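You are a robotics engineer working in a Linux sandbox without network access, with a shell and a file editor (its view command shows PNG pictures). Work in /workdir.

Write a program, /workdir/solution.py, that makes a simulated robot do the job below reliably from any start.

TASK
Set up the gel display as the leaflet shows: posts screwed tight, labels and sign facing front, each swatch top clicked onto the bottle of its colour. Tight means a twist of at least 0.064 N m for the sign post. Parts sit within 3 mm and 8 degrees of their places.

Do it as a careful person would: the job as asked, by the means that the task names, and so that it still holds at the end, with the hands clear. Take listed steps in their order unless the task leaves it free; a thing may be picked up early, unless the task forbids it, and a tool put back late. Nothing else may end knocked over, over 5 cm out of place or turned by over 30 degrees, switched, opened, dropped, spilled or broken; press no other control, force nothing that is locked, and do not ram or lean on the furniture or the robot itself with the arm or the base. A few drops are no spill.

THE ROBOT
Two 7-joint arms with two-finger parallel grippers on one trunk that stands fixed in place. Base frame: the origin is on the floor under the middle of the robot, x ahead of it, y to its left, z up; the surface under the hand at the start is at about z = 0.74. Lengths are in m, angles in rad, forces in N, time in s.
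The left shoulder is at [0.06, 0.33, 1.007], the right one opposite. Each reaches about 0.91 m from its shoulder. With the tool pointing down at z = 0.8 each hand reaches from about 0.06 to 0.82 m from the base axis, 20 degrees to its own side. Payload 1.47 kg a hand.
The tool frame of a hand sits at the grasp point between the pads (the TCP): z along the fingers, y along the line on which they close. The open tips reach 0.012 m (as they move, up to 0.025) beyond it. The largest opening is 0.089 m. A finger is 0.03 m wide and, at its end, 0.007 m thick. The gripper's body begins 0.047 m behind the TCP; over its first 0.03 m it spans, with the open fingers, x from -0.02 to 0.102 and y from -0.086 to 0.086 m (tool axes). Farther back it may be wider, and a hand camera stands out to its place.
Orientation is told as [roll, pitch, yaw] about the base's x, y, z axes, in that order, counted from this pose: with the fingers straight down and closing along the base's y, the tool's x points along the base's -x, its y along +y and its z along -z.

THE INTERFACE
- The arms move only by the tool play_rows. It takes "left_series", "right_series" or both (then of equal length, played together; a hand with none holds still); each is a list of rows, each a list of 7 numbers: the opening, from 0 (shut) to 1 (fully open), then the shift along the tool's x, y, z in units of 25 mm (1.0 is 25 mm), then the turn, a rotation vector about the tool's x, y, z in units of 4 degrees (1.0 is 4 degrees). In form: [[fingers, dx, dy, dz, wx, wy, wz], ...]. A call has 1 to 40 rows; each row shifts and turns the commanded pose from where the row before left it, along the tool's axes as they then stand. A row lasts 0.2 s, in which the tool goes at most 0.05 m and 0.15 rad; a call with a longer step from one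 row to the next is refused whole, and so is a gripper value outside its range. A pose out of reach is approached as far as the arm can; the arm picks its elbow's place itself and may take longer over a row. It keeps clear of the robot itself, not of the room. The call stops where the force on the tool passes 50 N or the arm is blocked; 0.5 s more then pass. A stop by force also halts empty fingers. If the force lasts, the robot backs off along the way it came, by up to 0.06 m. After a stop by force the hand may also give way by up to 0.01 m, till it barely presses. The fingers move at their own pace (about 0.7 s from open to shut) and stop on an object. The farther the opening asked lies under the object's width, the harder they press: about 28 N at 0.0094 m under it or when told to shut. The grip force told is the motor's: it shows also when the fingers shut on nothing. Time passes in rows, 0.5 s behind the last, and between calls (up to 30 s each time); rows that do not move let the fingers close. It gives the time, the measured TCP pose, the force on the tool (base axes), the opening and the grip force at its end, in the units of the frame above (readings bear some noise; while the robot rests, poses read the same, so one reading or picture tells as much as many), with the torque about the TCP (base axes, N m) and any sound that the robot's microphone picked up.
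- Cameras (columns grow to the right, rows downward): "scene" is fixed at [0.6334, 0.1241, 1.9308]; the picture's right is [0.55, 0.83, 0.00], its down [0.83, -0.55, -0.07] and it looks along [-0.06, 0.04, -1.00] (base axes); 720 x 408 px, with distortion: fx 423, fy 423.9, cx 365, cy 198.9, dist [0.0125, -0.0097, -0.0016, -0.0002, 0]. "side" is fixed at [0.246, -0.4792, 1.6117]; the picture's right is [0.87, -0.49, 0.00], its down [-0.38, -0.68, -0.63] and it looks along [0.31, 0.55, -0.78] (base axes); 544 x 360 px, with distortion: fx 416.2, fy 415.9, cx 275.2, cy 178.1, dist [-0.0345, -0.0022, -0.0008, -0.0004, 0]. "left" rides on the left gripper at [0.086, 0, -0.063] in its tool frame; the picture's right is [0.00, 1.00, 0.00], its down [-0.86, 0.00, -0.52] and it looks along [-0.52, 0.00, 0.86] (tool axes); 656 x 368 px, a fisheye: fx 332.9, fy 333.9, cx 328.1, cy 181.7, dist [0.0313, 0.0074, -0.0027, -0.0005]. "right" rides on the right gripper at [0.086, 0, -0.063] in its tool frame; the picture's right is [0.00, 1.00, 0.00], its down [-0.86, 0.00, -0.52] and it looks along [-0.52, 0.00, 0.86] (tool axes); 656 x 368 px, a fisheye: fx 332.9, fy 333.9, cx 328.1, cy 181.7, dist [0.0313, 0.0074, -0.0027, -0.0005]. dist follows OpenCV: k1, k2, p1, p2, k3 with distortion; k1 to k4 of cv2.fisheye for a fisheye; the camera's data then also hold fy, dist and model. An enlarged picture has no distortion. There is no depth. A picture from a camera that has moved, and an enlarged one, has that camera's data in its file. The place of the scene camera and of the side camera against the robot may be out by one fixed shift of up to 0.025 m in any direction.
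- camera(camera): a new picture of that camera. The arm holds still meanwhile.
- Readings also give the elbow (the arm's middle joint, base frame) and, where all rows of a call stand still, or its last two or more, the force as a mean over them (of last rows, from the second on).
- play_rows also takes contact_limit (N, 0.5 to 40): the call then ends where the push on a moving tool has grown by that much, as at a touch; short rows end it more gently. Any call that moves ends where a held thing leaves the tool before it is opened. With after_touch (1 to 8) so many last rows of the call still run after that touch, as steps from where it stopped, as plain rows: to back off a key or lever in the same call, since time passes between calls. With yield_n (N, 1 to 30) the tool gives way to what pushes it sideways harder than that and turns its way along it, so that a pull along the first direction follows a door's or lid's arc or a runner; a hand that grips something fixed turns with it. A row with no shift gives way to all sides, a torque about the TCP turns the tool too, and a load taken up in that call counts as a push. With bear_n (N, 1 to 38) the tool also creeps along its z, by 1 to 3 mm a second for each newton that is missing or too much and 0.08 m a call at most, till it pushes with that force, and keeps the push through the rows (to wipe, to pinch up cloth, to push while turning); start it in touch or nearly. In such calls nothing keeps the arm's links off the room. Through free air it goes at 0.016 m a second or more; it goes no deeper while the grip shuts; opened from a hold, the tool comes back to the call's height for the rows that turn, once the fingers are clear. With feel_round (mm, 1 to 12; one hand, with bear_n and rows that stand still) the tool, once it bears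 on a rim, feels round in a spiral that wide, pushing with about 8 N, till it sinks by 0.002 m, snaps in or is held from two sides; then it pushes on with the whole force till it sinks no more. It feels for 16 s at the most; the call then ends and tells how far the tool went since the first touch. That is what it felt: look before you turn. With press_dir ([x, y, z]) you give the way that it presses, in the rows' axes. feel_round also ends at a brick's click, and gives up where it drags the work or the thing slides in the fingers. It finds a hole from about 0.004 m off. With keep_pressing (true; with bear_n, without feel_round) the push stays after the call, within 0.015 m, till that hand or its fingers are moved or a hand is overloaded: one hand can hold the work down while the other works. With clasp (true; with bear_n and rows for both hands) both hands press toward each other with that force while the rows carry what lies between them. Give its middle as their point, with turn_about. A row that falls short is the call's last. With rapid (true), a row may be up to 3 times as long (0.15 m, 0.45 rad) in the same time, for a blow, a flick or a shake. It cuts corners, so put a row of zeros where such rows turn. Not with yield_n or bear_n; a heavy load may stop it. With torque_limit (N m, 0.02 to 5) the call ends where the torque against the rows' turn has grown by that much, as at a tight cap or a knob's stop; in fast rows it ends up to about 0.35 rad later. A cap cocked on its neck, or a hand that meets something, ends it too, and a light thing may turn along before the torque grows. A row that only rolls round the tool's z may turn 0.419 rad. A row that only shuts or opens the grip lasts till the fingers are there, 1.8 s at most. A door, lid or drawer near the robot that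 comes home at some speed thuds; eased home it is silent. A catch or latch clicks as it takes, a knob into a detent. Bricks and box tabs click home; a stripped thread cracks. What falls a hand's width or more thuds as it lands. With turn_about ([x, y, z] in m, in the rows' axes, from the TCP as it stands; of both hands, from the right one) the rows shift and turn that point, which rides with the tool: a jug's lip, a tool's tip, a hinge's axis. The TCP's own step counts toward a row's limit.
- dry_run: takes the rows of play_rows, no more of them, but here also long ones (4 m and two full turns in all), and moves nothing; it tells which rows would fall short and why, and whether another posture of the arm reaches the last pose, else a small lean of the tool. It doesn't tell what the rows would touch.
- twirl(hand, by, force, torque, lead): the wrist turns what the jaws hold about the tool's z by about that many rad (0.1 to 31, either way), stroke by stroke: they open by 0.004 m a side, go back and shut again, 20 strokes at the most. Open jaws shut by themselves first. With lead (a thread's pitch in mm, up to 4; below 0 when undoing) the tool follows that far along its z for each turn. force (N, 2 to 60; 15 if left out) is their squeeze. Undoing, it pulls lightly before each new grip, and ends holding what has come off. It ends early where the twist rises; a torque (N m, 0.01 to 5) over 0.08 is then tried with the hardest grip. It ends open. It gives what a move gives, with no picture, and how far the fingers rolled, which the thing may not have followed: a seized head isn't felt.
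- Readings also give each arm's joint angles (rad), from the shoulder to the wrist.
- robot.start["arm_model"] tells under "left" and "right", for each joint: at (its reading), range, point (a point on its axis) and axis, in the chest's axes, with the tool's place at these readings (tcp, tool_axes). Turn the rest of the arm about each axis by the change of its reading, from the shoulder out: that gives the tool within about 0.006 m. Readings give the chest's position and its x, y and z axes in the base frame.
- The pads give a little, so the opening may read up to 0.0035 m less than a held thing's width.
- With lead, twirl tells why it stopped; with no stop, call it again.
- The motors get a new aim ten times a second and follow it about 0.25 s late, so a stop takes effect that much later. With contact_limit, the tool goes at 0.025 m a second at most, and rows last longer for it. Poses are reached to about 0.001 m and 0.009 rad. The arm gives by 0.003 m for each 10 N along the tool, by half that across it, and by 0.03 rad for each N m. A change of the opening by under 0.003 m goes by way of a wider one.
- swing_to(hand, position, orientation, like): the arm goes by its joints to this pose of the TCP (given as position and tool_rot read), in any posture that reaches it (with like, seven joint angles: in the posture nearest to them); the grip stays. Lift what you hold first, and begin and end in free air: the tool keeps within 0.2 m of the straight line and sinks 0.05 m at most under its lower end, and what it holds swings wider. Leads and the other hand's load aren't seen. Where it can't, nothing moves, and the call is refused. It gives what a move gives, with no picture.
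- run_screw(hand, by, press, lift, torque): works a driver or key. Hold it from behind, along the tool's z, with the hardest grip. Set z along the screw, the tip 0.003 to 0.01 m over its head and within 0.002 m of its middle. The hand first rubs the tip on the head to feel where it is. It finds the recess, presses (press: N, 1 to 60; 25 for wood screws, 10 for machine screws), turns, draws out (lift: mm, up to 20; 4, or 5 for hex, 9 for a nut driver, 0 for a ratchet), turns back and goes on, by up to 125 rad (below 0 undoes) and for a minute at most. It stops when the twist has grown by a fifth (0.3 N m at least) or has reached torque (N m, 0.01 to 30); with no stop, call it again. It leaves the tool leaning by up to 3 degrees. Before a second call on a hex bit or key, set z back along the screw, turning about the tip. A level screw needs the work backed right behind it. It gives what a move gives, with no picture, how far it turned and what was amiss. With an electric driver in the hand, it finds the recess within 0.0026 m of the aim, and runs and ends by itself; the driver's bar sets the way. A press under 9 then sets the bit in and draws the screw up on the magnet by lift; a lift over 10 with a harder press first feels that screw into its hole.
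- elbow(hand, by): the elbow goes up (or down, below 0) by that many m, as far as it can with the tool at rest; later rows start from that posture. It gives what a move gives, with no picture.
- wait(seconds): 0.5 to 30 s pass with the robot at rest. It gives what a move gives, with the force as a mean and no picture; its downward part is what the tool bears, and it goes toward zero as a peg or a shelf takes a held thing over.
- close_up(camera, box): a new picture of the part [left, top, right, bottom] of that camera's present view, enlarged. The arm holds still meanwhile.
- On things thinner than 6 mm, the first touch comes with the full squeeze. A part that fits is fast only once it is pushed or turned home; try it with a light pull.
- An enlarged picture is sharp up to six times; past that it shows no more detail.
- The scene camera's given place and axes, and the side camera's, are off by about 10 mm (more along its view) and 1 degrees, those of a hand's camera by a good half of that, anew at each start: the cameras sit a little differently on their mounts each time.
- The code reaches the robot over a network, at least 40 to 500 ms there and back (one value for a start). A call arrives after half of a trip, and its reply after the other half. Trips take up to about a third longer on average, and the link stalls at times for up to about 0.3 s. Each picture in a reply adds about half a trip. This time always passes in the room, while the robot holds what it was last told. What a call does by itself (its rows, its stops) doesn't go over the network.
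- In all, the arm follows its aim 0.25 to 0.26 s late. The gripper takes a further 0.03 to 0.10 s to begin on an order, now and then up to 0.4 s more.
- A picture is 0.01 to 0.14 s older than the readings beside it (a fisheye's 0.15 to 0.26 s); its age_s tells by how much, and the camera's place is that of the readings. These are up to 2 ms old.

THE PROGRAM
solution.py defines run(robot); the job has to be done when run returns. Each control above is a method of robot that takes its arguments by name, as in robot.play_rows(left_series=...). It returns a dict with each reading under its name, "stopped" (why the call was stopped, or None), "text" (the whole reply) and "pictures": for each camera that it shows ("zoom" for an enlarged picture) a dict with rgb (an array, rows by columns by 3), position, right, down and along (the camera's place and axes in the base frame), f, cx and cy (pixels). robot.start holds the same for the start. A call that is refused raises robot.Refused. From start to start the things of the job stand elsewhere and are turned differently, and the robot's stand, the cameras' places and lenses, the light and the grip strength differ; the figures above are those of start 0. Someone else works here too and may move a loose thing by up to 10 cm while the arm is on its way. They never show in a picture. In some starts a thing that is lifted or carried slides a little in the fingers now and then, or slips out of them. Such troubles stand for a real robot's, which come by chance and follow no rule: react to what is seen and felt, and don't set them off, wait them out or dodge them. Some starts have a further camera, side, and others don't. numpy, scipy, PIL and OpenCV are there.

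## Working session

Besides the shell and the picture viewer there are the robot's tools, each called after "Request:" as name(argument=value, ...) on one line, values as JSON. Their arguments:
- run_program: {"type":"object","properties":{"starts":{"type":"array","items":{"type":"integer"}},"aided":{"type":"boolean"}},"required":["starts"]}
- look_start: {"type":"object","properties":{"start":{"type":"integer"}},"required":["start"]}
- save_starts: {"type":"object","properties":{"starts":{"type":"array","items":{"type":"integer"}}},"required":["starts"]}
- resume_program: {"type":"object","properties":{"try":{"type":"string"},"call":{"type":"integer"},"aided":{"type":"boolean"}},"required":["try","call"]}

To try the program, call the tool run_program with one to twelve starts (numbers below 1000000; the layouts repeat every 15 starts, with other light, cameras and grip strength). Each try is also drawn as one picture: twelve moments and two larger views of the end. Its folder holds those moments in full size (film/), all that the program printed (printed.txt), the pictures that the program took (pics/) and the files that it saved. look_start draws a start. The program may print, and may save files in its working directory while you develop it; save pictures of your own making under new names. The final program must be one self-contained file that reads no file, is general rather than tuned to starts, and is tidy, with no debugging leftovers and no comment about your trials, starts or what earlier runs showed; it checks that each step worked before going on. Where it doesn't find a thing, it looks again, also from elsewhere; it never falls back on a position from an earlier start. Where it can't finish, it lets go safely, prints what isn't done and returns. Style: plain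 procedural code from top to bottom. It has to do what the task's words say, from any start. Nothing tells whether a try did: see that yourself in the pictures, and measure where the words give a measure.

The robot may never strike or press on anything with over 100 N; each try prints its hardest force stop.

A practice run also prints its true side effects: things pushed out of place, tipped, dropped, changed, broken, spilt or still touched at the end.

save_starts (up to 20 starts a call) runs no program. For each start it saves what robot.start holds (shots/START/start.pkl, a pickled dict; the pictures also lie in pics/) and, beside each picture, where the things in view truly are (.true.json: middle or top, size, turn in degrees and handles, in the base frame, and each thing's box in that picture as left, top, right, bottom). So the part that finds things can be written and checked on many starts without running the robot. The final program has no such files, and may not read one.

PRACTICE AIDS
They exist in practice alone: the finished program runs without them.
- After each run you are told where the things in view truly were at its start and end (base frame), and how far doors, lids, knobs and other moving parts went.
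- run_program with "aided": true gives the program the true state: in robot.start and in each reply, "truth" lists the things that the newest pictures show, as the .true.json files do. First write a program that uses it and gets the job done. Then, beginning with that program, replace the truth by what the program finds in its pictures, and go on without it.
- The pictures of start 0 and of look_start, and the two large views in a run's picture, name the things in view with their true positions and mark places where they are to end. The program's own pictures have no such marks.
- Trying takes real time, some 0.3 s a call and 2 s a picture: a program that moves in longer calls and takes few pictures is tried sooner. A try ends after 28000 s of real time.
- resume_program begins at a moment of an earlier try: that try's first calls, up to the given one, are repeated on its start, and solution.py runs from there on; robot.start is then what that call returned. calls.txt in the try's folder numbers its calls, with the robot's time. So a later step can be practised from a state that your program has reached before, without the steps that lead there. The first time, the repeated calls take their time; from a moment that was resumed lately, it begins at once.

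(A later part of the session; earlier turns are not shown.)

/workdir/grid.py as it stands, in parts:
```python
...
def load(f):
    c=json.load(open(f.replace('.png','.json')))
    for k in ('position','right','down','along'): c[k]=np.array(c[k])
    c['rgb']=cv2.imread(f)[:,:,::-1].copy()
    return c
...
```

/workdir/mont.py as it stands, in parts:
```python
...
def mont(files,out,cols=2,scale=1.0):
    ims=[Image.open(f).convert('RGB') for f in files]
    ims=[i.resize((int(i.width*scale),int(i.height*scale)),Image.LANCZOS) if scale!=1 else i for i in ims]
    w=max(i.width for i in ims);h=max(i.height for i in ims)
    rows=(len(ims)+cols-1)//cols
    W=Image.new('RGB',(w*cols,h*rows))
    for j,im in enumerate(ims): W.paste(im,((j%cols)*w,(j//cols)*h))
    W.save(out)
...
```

View /workdir/pics/m.png

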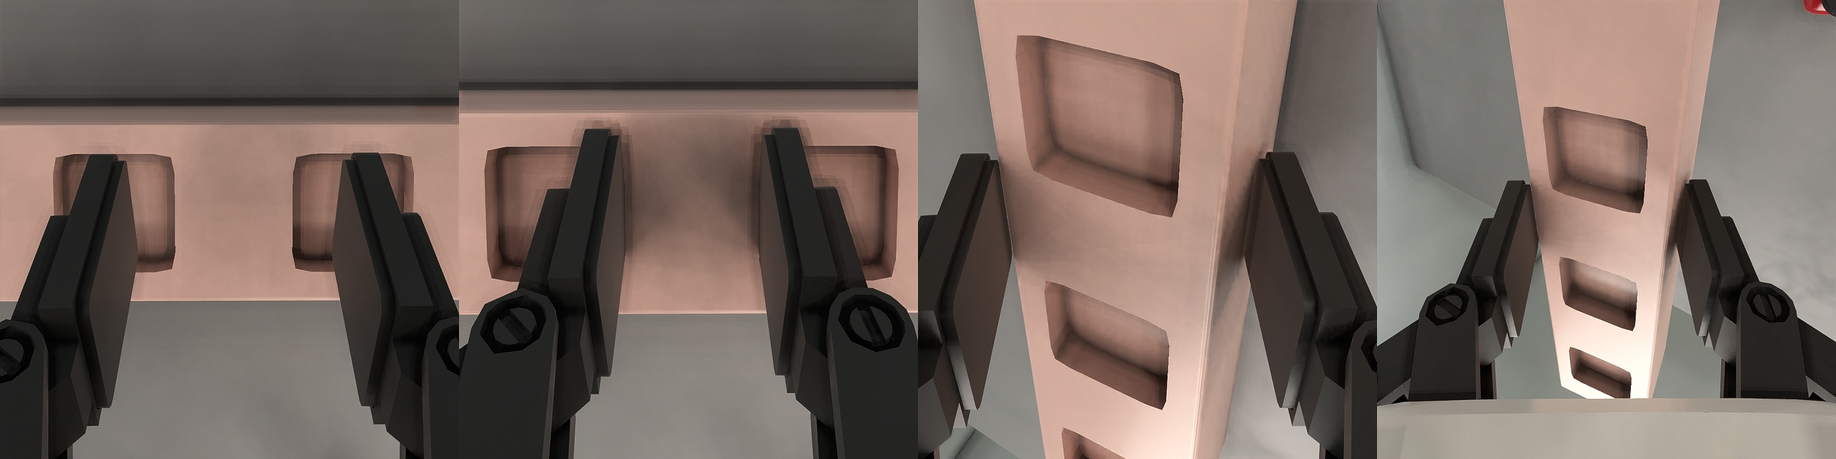

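```bash
cd /workdir; ls; cat base.py
```

```text
ba.py
base.py
e1.py
e10.py
e2.py
e3.py
e4.py
e5.py
e6.py
e7.py
e8.py
e9.py
grid.py
maps.py
meas.py
mont.py
pics
pr.sh
runs
shots
solution.py
start0
import numpy as np, cv2, pickle
from scipy.spatial.transform import Rotation as Rot
np.set_printoptions(precision=4, suppress=True, linewidth=160)
DOWN = np.diag([-1., 1., -1.])
def pose(p, R):
    T = np.eye(4); T[:3, :3] = R; T[:3, 3] = p; return T
def rv(v): return Rot.from_rotvec(v).as_matrix()
def tool(p, yaw=0., tilt=0., az=0.):
    return pose(p, rv(np.array([np.sin(az), -np.cos(az), 0]) * tilt) @ rv([0, 0, yaw]) @ DOWN)
S = {}
def note(r):
    for h in ('left', 'right'):
        if h + '_position' in r:
            S[h] = pose(r[h + '_position'], Rot.from_euler('xyz', r[h + '_tool_rot']).as_matrix() @ DOWN)
            S[h + 'q'] = r[h + '_joint angles']
    return r
def rows_to(A, B, op, step=0.04, turn=0.14, n=None):
    w = Rot.from_matrix(A[:3, :3].T @ B[:3, :3]).as_rotvec(); d = B[:3, 3] - A[:3, 3]
    n = n or max(1, int(np.ceil(max(np.linalg.norm(d) / step, np.linalg.norm(w) / turn))))
    out = []
    for i in range(n):
        R = A[:3, :3] @ rv(w * i / n)
        out.append([float(op)] + (R.T @ d / n / 0.025).tolist() + (w / n / np.radians(4)).tolist())
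    return out
def go(robot, h, B, op=1., step=0.04, turn=0.14, hold=0, **kw):
    rows = rows_to(S[h], B, op, step, turn) + [[float(op), 0, 0, 0, 0, 0, 0]] * hold
    for i in range(0, len(rows), 40):
        r = note(robot.play_rows(**{h + '_series': rows[i:i + 40]}, **kw))
        if r['stopped']: break
    print('go', h, B[:3, 3], 'err', (S[h][:3, 3] - B[:3, 3]) * 1000, Rot.from_matrix(S[h][:3, :3] @ B[:3, :3].T).as_rotvec(), 'q', S[h + 'q'], 'F', r[h + '_contact_force'], 'w', r[h + '_width'], r[h + '_grasp_force'], r['stopped'], 't', r['t'])
    return r
def swing(robot, h, B, like=None):
    kw = {} if like is None else {'like': list(map(float, like))}
    r = note(robot.swing_to(hand=h, position=B[:3, 3].tolist(), orientation=Rot.from_matrix(B[:3, :3] @ DOWN).as_euler('xyz').tolist(), **kw))
    print('swing', h, B[:3, 3], 'err', (S[h][:3, 3] - B[:3, 3]) * 1000, 'q', S[h + 'q'], r['stopped'], 't', r['t'])
    return r
def proj(c, P):
    P = np.atleast_2d(P) - c['position']
    X = np.c_[P @ c['right'], P @ c['down'], P @ c['along']]
    K = np.array([[c['f'], 0, c['cx']], [0, c.get('fy', c['f']), c['cy']], [0, 0, 1.]])
    if c.get('model') == 'fisheye':
        return cv2.fisheye.projectPoints(X[:, None], np.zeros(3), np.zeros(3), K, np.array(c['dist'], float))[0][:, 0]
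    return cv2.projectPoints(X, np.zeros(3), np.zeros(3), K, np.array(c.get('dist', np.zeros(5)), float))[0][:, 0]
def zoom_at(robot, name, c, P, half):
    u, v = proj(c, P)[0]; H, W = c['rgb'].shape[:2]; hy = half * H / W
    u = np.clip(u, half, W - half); v = np.clip(v, hy, H - hy)
    return robot.close_up(camera=name, box=[int(u - half), int(v - hy), int(u + half), int(v + hy)])['pictures']['zoom']
def zoom_hand(robot, h, P, half):
    T = S[h]; c = dict(robot.start['pictures'][h])
    c['position'] = (T @ [0.086, 0, -0.063, 1])[:3]; c['right'] = T[:3, 1]
    c['down'] = T[:3, :3] @ [-0.8566, 0, -0.516]; c['along'] = T[:3, :3] @ [-0.516, 0, 0.8566]
    return zoom_at(robot, h, c, P, half)
SH = {'left': np.array([0.06, 0.33, 1.007]), 'right': np.array([0.06, -0.33, 1.007])}
def outward(h, p, z):
    d = p - 0.247 * z - SH[h]; a = d @ z; u = d - a * z; n = np.linalg.norm(u)
    return u / n, np.hypot(n - 0.076, a)
def phi_of(h, T):
    u, r = outward(h, T[:3, 3], T[:3, 2])
    return np.arctan2(np.cross(u, T[:3, 0]) @ T[:3, 2], u @ T[:3, 0]), r
def from_phi(h, p, z, phi):
    z = z / np.linalg.norm(z); u, _ = outward(h, p, z); x = u * np.cos(phi) + np.cross(z, u) * np.sin(phi)
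    return pose(p, np.c_[x, np.cross(z, x), z])
def travel(robot, h, B, op=1., hold=0):
    A = S[h]; pa, pb = phi_of(h, A)[0], phi_of(h, B)[0]
    if abs(pa) > 2.6: pa = abs(pa) * np.sign(S[h + 'q'][6]) * (1 if h == 'right' else -1)
    n = int(np.ceil(max(np.linalg.norm(A[:3, 3] - B[:3, 3]) / 0.04, (abs(pa - pb) + np.linalg.norm(A[:3, 2] - B[:3, 2]) + 2 * np.linalg.norm(A[:3, 3] - B[:3, 3])) / 0.13, 1)))
    rows = []; P = A
    for i in range(1, n + 1):
        s = i / n; Q = from_phi(h, A[:3, 3] * (1 - s) + B[:3, 3] * s, A[:3, 2] * (1 - s) + B[:3, 2] * s, pa * (1 - s) + pb * s)
        rows += rows_to(P, Q, op, 0.045, 0.145); P = Q
    rows += [[float(op), 0, 0, 0, 0, 0, 0]] * hold
    for i in range(0, len(rows), 40):
        r = note(robot.play_rows(**{h + '_series': rows[i:i + 40]}))
        if r['stopped']: break
    print('travel', h, B[:3, 3], 'phi,r', np.array(phi_of(h, B)), 'err', (S[h][:3, 3] - B[:3, 3]) * 1000, Rot.from_matrix(S[h][:3, :3] @ B[:3, :3].T).as_rotvec(), 'q', S[h + 'q'], r['stopped'], 't', r['t'])
    return r
def view(P, dist, yaw, tilt=0., az=0.):
    T = tool([0, 0, 0], yaw, tilt, az)
    T[:3, 3] = np.array(P) - T[:3, :3] @ (np.array([0.086, 0, -0.063]) + dist * np.array([-0.516, 0, 0.8566]))
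    return T
def thing(r, name, k=0):
    return [t for t in r['truth'] if t['name'] == name][k]
a_=0.5420
MOUNT=pose([0.0862,0,-0.063],rv([-0.4259,-0.4256,1.5279]))
def cpose(c):
    R=np.c_[c['right'],c['down'],c['along']];U,_,V=np.linalg.svd(R);return pose(c['position'],U@V)
def true_tool(robot,h):
    return cpose(robot.camera(camera=h)['pictures'][h])@np.linalg.inv(MOUNT)
def diff(A,B): return np.r_[A[:3,3]-B[:3,3],Rot.from_matrix(A[:3,:3]@B[:3,:3].T).as_rotvec()]*1000
def frame(t): return pose(t['centre'], rv([0,0,np.radians(t['yaw'])]))
def brief(r,h,tag=''):
    skip=('position','tool_rot','joint','elbow','chest','left_' if h=='right' else 'right_')
    print(tag,S[h][:3,3],' | '.join(l for l in r['text'].split('\n') if not any(k in l.split(':')[0] for k in skip)))
    return r
def rel(robot,h,d,op,step=0.04,hold=0,tag='',**kw):
    B=S[h].copy();B[:3,3]+=d
    r=note(robot.play_rows(**{h+'_series':rows_to(S[h],B,op,step)+[[float(op),0,0,0,0,0,0]]*hold},**kw))
    return brief(r,h,tag)
```

View /workdir/start0/pics/000_scene.png

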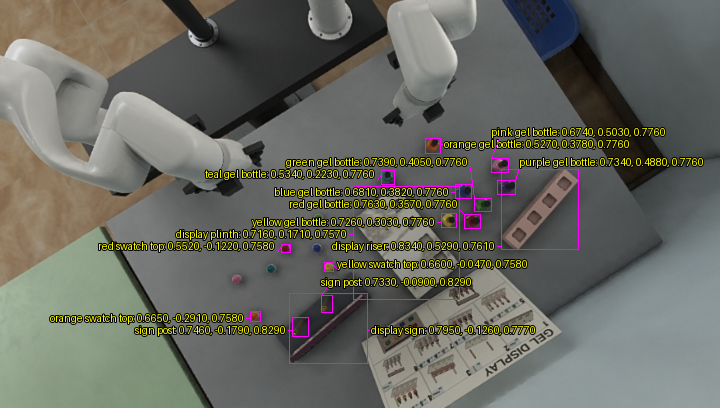

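```bash
cd /workdir; cat maps.py; ls pics | head -50; ls runs; cat shots/0/pics/000_scene.true.json | head -60; cat grid.py; cat mont.py; cat pr.sh
```

```text
from grid import *
out=[]
for i in range(15):
    c=pickle.load(open(f'shots/{i}/start.pkl','rb'))['pictures']['scene']
    s=330
    Y,X=np.meshgrid(0.75-np.arange(int(1.45*s))/s,1.25-np.arange(int(1.15*s))/s)
    uv=proj(c,np.c_[X.ravel(),Y.ravel(),np.full(X.size,0.74)]).reshape(*X.shape,2).astype('f4')
    im=cv2.remap(c['rgb'],uv[...,0],uv[...,1],cv2.INTER_LINEAR);im=(255*(im/255.)**0.7).astype('u1')
    for y in (0.33,-0.33): cv2.circle(im,(int((0.75-y)*s),int((1.25-0.06)*s)),int(0.7*s),(255,255,0),1)
    for x in np.arange(0.2,1.2,0.1):
        for y in np.arange(-0.6,0.7,0.1): cv2.circle(im,(int((0.75-y)*s),int((1.25-x)*s)),1,(255,0,0) if abs(x-0.5)>0.01 and abs(y)>0.01 else (0,255,0),-1)
    cv2.putText(im,str(i),(5,20),0,0.7,(255,255,0),2)
    out.append(im)
out.append(out[0]*0)
cv2.imwrite('pics/m.png',np.vstack([np.hstack(out[k:k+4]) for k in range(0,16,4)])[...,::-1])
m.png
m2.png
scenes0.png
scenes1.png
scenes2.png
002_start1
003_start1
004_start1
005_start1
006_start1
007_start1
008_start1
009_start13
010_start13
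011_start13
012_start13
013_start9
{"time_s": 0.0, "things": [{"name": "display plinth", "centre": [0.716, 0.171, 0.757], "size": [0.28, 0.152, 0.034], "yaw": -173.0, "tilt": 0, "foot_top_z": [0.74, 0.774], "box": [353, 186, 459, 299]}, {"name": "display sign", "centre": [0.795, -0.126, 0.777], "size": [0.256, 0.014, 0.055], "yaw": -82.0, "tilt": 0, "foot_top_z": [0.75, 0.805], "box": [289, 293, 367, 363]}, {"name": "display riser", "centre": [0.834, 0.529, 0.761], "size": [0.25, 0.048, 0.042], "yaw": 106.0, "tilt": 0, "foot_top_z": [0.74, 0.782], "box": [501, 169, 578, 249]}, {"name": "red gel bottle", "centre": [0.763, 0.357, 0.776], "size": [0.03, 0.03, 0.072], "yaw": -90.0, "tilt": 0, "foot_top_z": [0.74, 0.812], "box": [464, 214, 480, 228]}, {"name": "orange gel bottle", "centre": [0.527, 0.378, 0.776], "size": [0.03, 0.03, 0.072], "yaw": -68.0, "tilt": 0, "foot_top_z": [0.74, 0.812], "box": [425, 138, 440, 153]}, {"name": "yellow gel bottle", "centre": [0.726, 0.303, 0.776], "size": [0.03, 0.03, 0.072], "yaw": -77.0, "tilt": 0, "foot_top_z": [0.74, 0.812], "box": [441, 213, 456, 227]}, {"name": "green gel bottle", "centre": [0.739, 0.405, 0.776], "size": [0.03, 0.03, 0.072], "yaw": -8.0, "tilt": 0, "foot_top_z": [0.74, 0.812], "box": [474, 198, 491, 211]}, {"name": "teal gel bottle", "centre": [0.534, 0.223, 0.776], "size": [0.03, 0.03, 0.072], "yaw": -94.0, "tilt": 0, "foot_top_z": [0.74, 0.812], "box": [381, 170, 394, 184]}, {"name": "blue gel bottle", "centre": [0.681, 0.382, 0.776], "size": [0.03, 0.03, 0.072], "yaw": -80.0, "tilt": 0, "foot_top_z": [0.74, 0.812], "box": [455, 184, 471, 198]}, {"name": "purple gel bottle", "centre": [0.734, 0.488, 0.776], "size": [0.03, 0.03, 0.072], "yaw": -92.0, "tilt": 0, "foot_top_z": [0.74, 0.812], "box": [497, 180, 515, 194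]}, {"name": "pink gel bottle", "centre": [0.674, 0.503, 0.776], "size": [0.03, 0.03, 0.072], "yaw": -58.0, "tilt": 0, "foot_top_z": [0.74, 0.812], "box": [491, 158, 508, 172]}, {"name": "sign post", "centre": [0.733, -0.09, 0.829], "size": [0.014, 0.014, 0.159], "yaw": -82.0, "tilt": 0, "foot_top_z": [0.75, 0.909], "box": [321, 295, 332, 312]}, {"name": "sign post", "centre": [0.746, -0.179, 0.829], "size": [0.014, 0.014, 0.159], "yaw": -82.0, "tilt": 0, "foot_top_z": [0.75, 0.909], "box": [292, 317, 308, 336]}, {"name": "red swatch top", "centre": [0.552, -0.122, 0.758], "size": [0.024, 0.024, 0.036], "yaw": -108.0, "tilt": 0, "foot_top_z": [0.74, 0.776], "box": [281, 244, 290, 252]}, {"name": "orange swatch top", "centre": [0.665, -0.291, 0.758], "size": [0.024, 0.024, 0.036], "yaw": -58.0, "tilt": 0, "foot_top_z": [0.74, 0.776], "box": [250, 311, 260, 321]}, {"name": "yellow swatch top", "centre": [0.66, -0.047, 0.758], "size": [0.024, 0.024, 0.036], "yaw": 55.0, "tilt": 0, "foot_top_z": [0.74, 0.776], "box": [324, 262, 333, 271]}]}import json,sys,re,glob,numpy as np,cv2
exec(open('base.py').read())
def load(f):
    c=json.load(open(f.replace('.png','.json')))
    for k in ('position','right','down','along'): c[k]=np.array(c[k])
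    c['rgb']=cv2.imread(f)[:,:,::-1].copy()
    return c
if __name__=='__main__':
    fs=sorted(glob.glob('runs/005_start1/pics/*zoom.png'))
    Ts=[np.array(eval(l)) for l in open('runs/005_start1/printed.txt') if l.startswith('[[')]
    out=[]
    for i,(f,T) in enumerate(zip(fs,Ts)):
        c=load(f)
        s=2.5
        zz,yy=np.meshgrid(np.arange(-260,60,1/s),np.arange(-120,120,1/s))
        P=np.zeros((zz.size,4));P[:,2]=zz.ravel()/1000;P[:,3]=1;P[:,1 if i<4 else 0]=yy.ravel()/1000
        uv=proj(c,(P@T.T)[:,:3]).reshape(*zz.shape,2).astype(np.float32)
        im=cv2.remap(c['rgb'],uv[...,0],uv[...,1],cv2.INTER_CUBIC)
        im=(255*(im/255.)**0.55).astype(np.uint8)
        for z in range(-260,60,20):
            for y in range(-120,120,20):
                cv2.circle(im,(int((z+260)*s),int((y+120)*s)),1,(255,0,0) if z and y else (0,255,0),-1)
        out.append(im)
    cv2.imwrite('pics/m.png',np.vstack([np.hstack([out[0],out[2]]),np.hstack([out[3],out[4]])])[:,:,::-1])
import sys
from PIL import Image
def mont(files,out,cols=2,scale=1.0):
    ims=[Image.open(f).convert('RGB') for f in files]
    ims=[i.resize((int(i.width*scale),int(i.height*scale)),Image.LANCZOS) if scale!=1 else i for i in ims]
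    w=max(i.width for i in ims);h=max(i.height for i in ims)
    rows=(len(ims)+cols-1)//cols
    W=Image.new('RGB',(w*cols,h*rows))
    for j,im in enumerate(ims): W.paste(im,((j%cols)*w,(j//cols)*h))
    W.save(out)
if __name__=='__main__':
    mont(sys.argv[4:],sys.argv[1],int(sys.argv[2]),float(sys.argv[3]))
#!/bin/bash
R=${1:-$(ls -d runs/* | tail -1)}
sed -e 's/right_//g;s/left_//g;s/contact_force[^|]*| mean/mean/;s/; the commanded pose.*//;s/stopped in row/row/' -e "s/'name'.*'centre'//;s/'size': [^]]*\], //" $R/printed.txt
```

```bash
cd /workdir; python3 maps.py; python3 - <<'E'
import json,pickle,numpy as np
for i in range(15):
    t=json.load(open(f'shots/{i}/pics/000_scene.true.json'))['things']
    s=pickle.load(open(f'shots/{i}/start.pkl','rb'))
    print(i,list(s['pictures']),np.round(s['pictures']['scene']['position'],2),s['pictures']['scene']['rgb'].shape,round(s['pictures']['scene']['f']),'L',np.round(s['left_position'],2),'R',np.round(s['right_position'],2))
    print('   ',' '.join(f"{x['name'].split()[-1][:4]}({x['centre'][0]:.2f},{x['centre'][1]:.2f},{x['yaw']:.0f})" for x in t if 'display' in x['name']))
print(s.keys()); print(s['arm_model'])
E
```

```text
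0 ['scene', 'right', 'left', 'side'] [0.63 0.12 1.93] (408, 720, 3) 423 L [0.46 0.34 1.01] R [ 0.39 -0.06  1.08]
    plin(0.72,0.17,-173) sign(0.80,-0.13,-82) rise(0.83,0.53,106)
1 ['scene', 'right', 'left', 'side'] [ 0.48 -0.01  1.84] (408, 720, 3) 391 L [0.42 0.28 1.01] R [ 0.44 -0.14  1.06]
    plin(0.68,0.20,178) sign(0.87,-0.13,-82) rise(0.84,0.46,-107)
2 ['scene', 'right', 'left', 'side'] [0.79 0.   1.94] (408, 720, 3) 484 L [0.38 0.09 1.07] R [ 0.56 -0.34  0.99]
    plin(0.58,0.03,-16) sign(0.80,-0.32,-95) rise(0.88,0.39,151)
3 ['scene', 'right', 'left', 'side'] [0.7  0.03 1.85] (408, 720, 3) 368 L [0.44 0.13 1.01] R [ 0.42 -0.2   1.04]
    plin(0.60,-0.02,-22) sign(0.78,-0.29,-86) rise(0.87,0.25,15)
4 ['scene', 'right', 'left', 'side'] [0.3  0.3  1.91] (408, 720, 3) 470 L [0.41 0.21 1.1 ] R [ 0.44 -0.15  1.  ]
    plin(0.50,0.06,-169) sign(0.81,-0.11,-96) rise(0.90,0.51,127)
5 ['scene', 'right', 'left', 'side'] [0.31 0.27 1.84] (408, 720, 3) 465 L [0.38 0.11 1.08] R [ 0.58 -0.3   1.  ]
    plin(0.66,0.06,-170) sign(0.82,-0.32,-90) rise(0.86,0.38,-84)
6 ['scene', 'right', 'left', 'side'] [ 0.34 -0.4   1.89] (408, 720, 3) 516 L [0.41 0.21 1.05] R [ 0.44 -0.68  1.  ]
    plin(0.62,0.06,-3) sign(0.83,-0.20,-80) rise(0.78,0.35,-96)
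7 ['scene', 'right', 'left', 'side'] [0.39 0.15 1.79] (408, 720, 3) 400 L [0.37 0.11 1.07] R [ 0.44 -0.26  1.  ]
    plin(0.53,0.04,85) sign(0.81,-0.23,-92) rise(0.80,0.14,80)
8 ['scene', 'right', 'left', 'side'] [0.4  0.11 1.88] (408, 720, 3) 487 L [0.49 0.02 1.03] R [ 0.45 -0.3   1.02]
    plin(0.66,-0.12,-7) sign(0.79,-0.43,-100) rise(0.91,0.28,-12)
9 ['scene', 'right', 'left', 'side'] [0.36 0.39 1.87] (408, 720, 3) 426 L [0.42 0.2  1.05] R [ 0.48 -0.29  1.03]
    plin(0.56,0.03,-5) sign(0.80,-0.33,-102) rise(0.86,0.43,-81)
10 ['scene', 'right', 'left', 'side'] [0.34 0.29 1.98] (408, 720, 3) 471 L [0.39 0.25 1.07] R [ 0.39 -0.56  1.09]
    plin(0.50,0.14,-22) sign(0.82,-0.14,-84) rise(0.86,0.53,27)
11 ['scene', 'right', 'left', 'side'] [0.7  0.2  1.92] (408, 720, 3) 483 L [0.44 0.23 1.07] R [ 0.44 -0.15  1.  ]
    plin(0.63,0.15,90) sign(0.81,-0.20,-95) rise(0.79,0.54,82)
12 ['scene', 'right', 'left', 'side'] [0.4  0.31 1.79] (408, 720, 3) 396 L [0.43 0.17 1.07] R [ 0.42 -0.19  1.06]
    plin(0.52,0.02,-6) sign(0.80,-0.22,-91) rise(0.77,0.33,-83)
13 ['scene', 'right', 'left', 'side'] [ 0.4  -0.17  1.78] (408, 720, 3) 409 L [0.44 0.14 1.04] R [ 0.4  -0.23  1.05]
    plin(0.49,0.02,-172) sign(0.80,-0.21,-91) rise(0.91,0.25,-1)
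14 ['scene', 'right', 'left', 'side'] [0.4  0.25 1.82] (408, 720, 3) 430 L [0.49 0.22 1.  ] R [ 0.38 -0.11  1.1 ]
    plin(0.61,0.11,-170) sign(0.79,-0.20,-91) rise(0.84,0.36,86)
dict_keys(['stopped', 'text', 't', 'left_position', 'left_tool_rot', 'left_contact_force', 'left_ft_torque', 'left_width', 'left_grasp_force', 'left_joint angles', 'left_elbow', 'right_position', 'right_tool_rot', 'right_contact_force', 'right_ft_torque', 'right_width', 'right_grasp_force', 'right_joint angles', 'right_elbow', 'chest position', 'chest axes', 'pictures', 'arm_model'])
{'left': {'at': [1.7764, -0.55187, -1.2706, 2.03139, -0.54192, 1.32889, -2.44381], 'range': [[-3.05433, 3.05433], [-2.02458, 2.05949], [-3.05433, 3.05433], [-0.05236, 3.15905], [-3.05433, 3.05433], [-1.65806, 3.10669], [-3.05433, 3.05433]], 'point': [[0.06, 0.33, 0.0], [0.06, 0.33, 0.0], [0.0914, 0.4804, 0.2495], [0.1378, 0.4572, 0.2577], [0.4305, 0.264, 0.2401], [0.4305, 0.264, 0.2401], [0.4887, 0.2152, 0.1431]], 'axis': [[0.0, 0.0, -1.0], [0.9789, -0.2042, 0.0], [-0.107, -0.5132, -0.8516], [0.4556, 0.736, -0.5008], [-0.7441, 0.6237, 0.2396], [0.6424, 0.7664, 0.0], [0.0, 0.0, 1.0]], 'slides': [False, False, False, False, False, False, False], 'tcp': [0.4887, 0.2151, -0.0067], 'tool_axes': [[-1.0, -0.0001, 0.0], [-0.0001, 1.0, 0.0], [0.0, 0.0, -1.0]]}, 'right': {'at': [0.86237, -0.32463, -0.21049, 1.99491, -0.06702, 1.46485, -2.47174], 'range': [[-3.05433, 3.05433], [-2.02458, 2.05949], [-3.05433, 3.05433], [-0.05236, 3.15905], [-3.05433, 3.05433], [-1.65806, 3.10669], [-3.05433, 3.05433]], 'point': [[0.06, -0.33, 0.0], [0.06, -0.33, 0.0], [-0.0008, -0.401, 0.2777], [0.0392, -0.3712, 0.2941], [0.3158, -0.1587, 0.3348], [0.3158, -0.1587, 0.3348], [0.3754, -0.1115, 0.2378]], 'axis': [[0.0, 0.0, 1.0], [-0.7594, 0.6506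, 0.0], [-0.2075, -0.2423, 0.9478], [-0.6139, 0.7866, 0.0666], [0.7796, 0.6173, -0.1057], [-0.6208, 0.784, 0.0], [0.0, 0.0, -1.0]], 'slides': [False, False, False, False, False, False, False], 'tcp': [0.3754, -0.1115, 0.088], 'tool_axes': [[-1.0, 0.0001, 0.0], [0.0001, 1.0, 0.0], [0.0, 0.0, -1.0]]}}
```

View /workdir/pics/m.png

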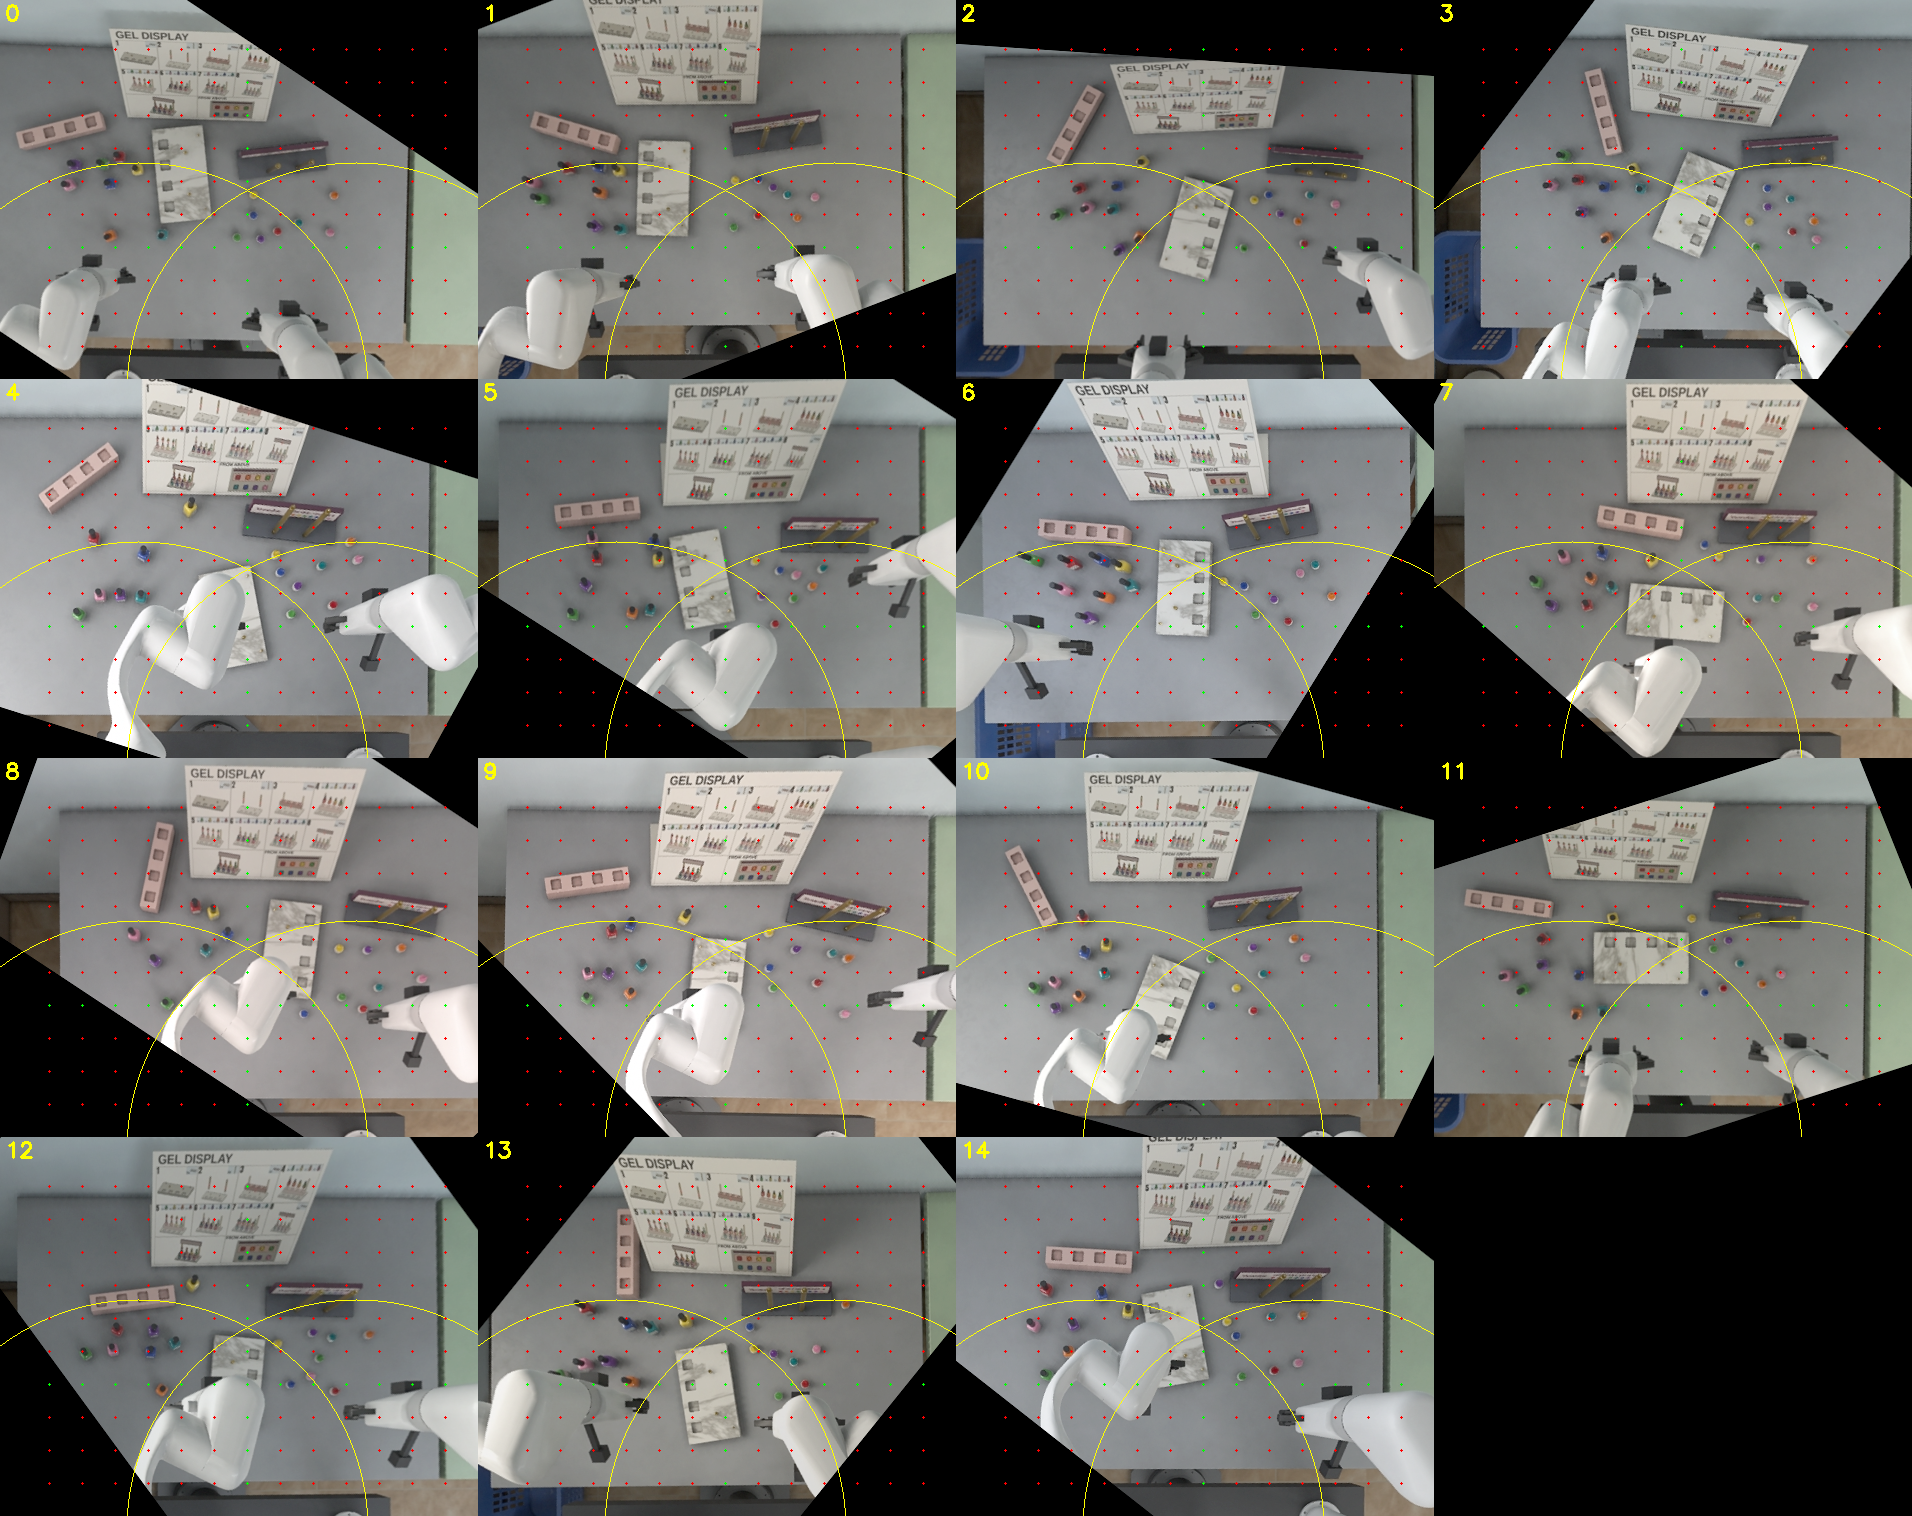

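```bash
cd /workdir; ls runs/006_start1/pics runs/009_start13/pics runs/010_start13/pics runs/013_start9/pics | grep png | tr '\n' ' '; python3 - <<'E'
import glob
from mont import mont
f=sorted(glob.glob('runs/006_start1/pics/*zoom.png'))
mont([f[i] for i in (0,2,5,7,10,14,16,20)],'pics/m.png',4,0.75)
E
```

```text
000_left.png 000_right.png 000_scene.png 000_side.png 004_zoom.png 006_zoom.png 009_zoom.png 011_zoom.png 014_zoom.png 017_zoom.png 019_zoom.png 022_zoom.png 024_zoom.png 027_zoom.png 030_zoom.png 032_zoom.png 035_zoom.png 038_zoom.png 042_zoom.png 045_zoom.png 047_zoom.png 050_zoom.png 052_zoom.png 055_zoom.png 058_zoom.png 060_zoom.png 000_left.png 000_right.png 000_scene.png 000_side.png 013_zoom.png 015_zoom.png 019_zoom.png 020_zoom.png 022_zoom.png 025_zoom.png 028_zoom.png 031_zoom.png 000_left.png 000_right.png 000_scene.png 000_side.png 008_zoom.png 011_zoom.png 015_zoom.png 020_scene.png 026_zoom.png 030_zoom.png 041_zoom.png 045_zoom.png 000_left.png 000_right.png 000_scene.png 000_side.png 005_zoom.png 009_left.png 010_zoom.png 012_left.png 015_left.png 017_left.png 021_left.png 023_left.png 030_left.png 031_zoom.png 033_left.png 036_left.png 037_zoom.png 
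```

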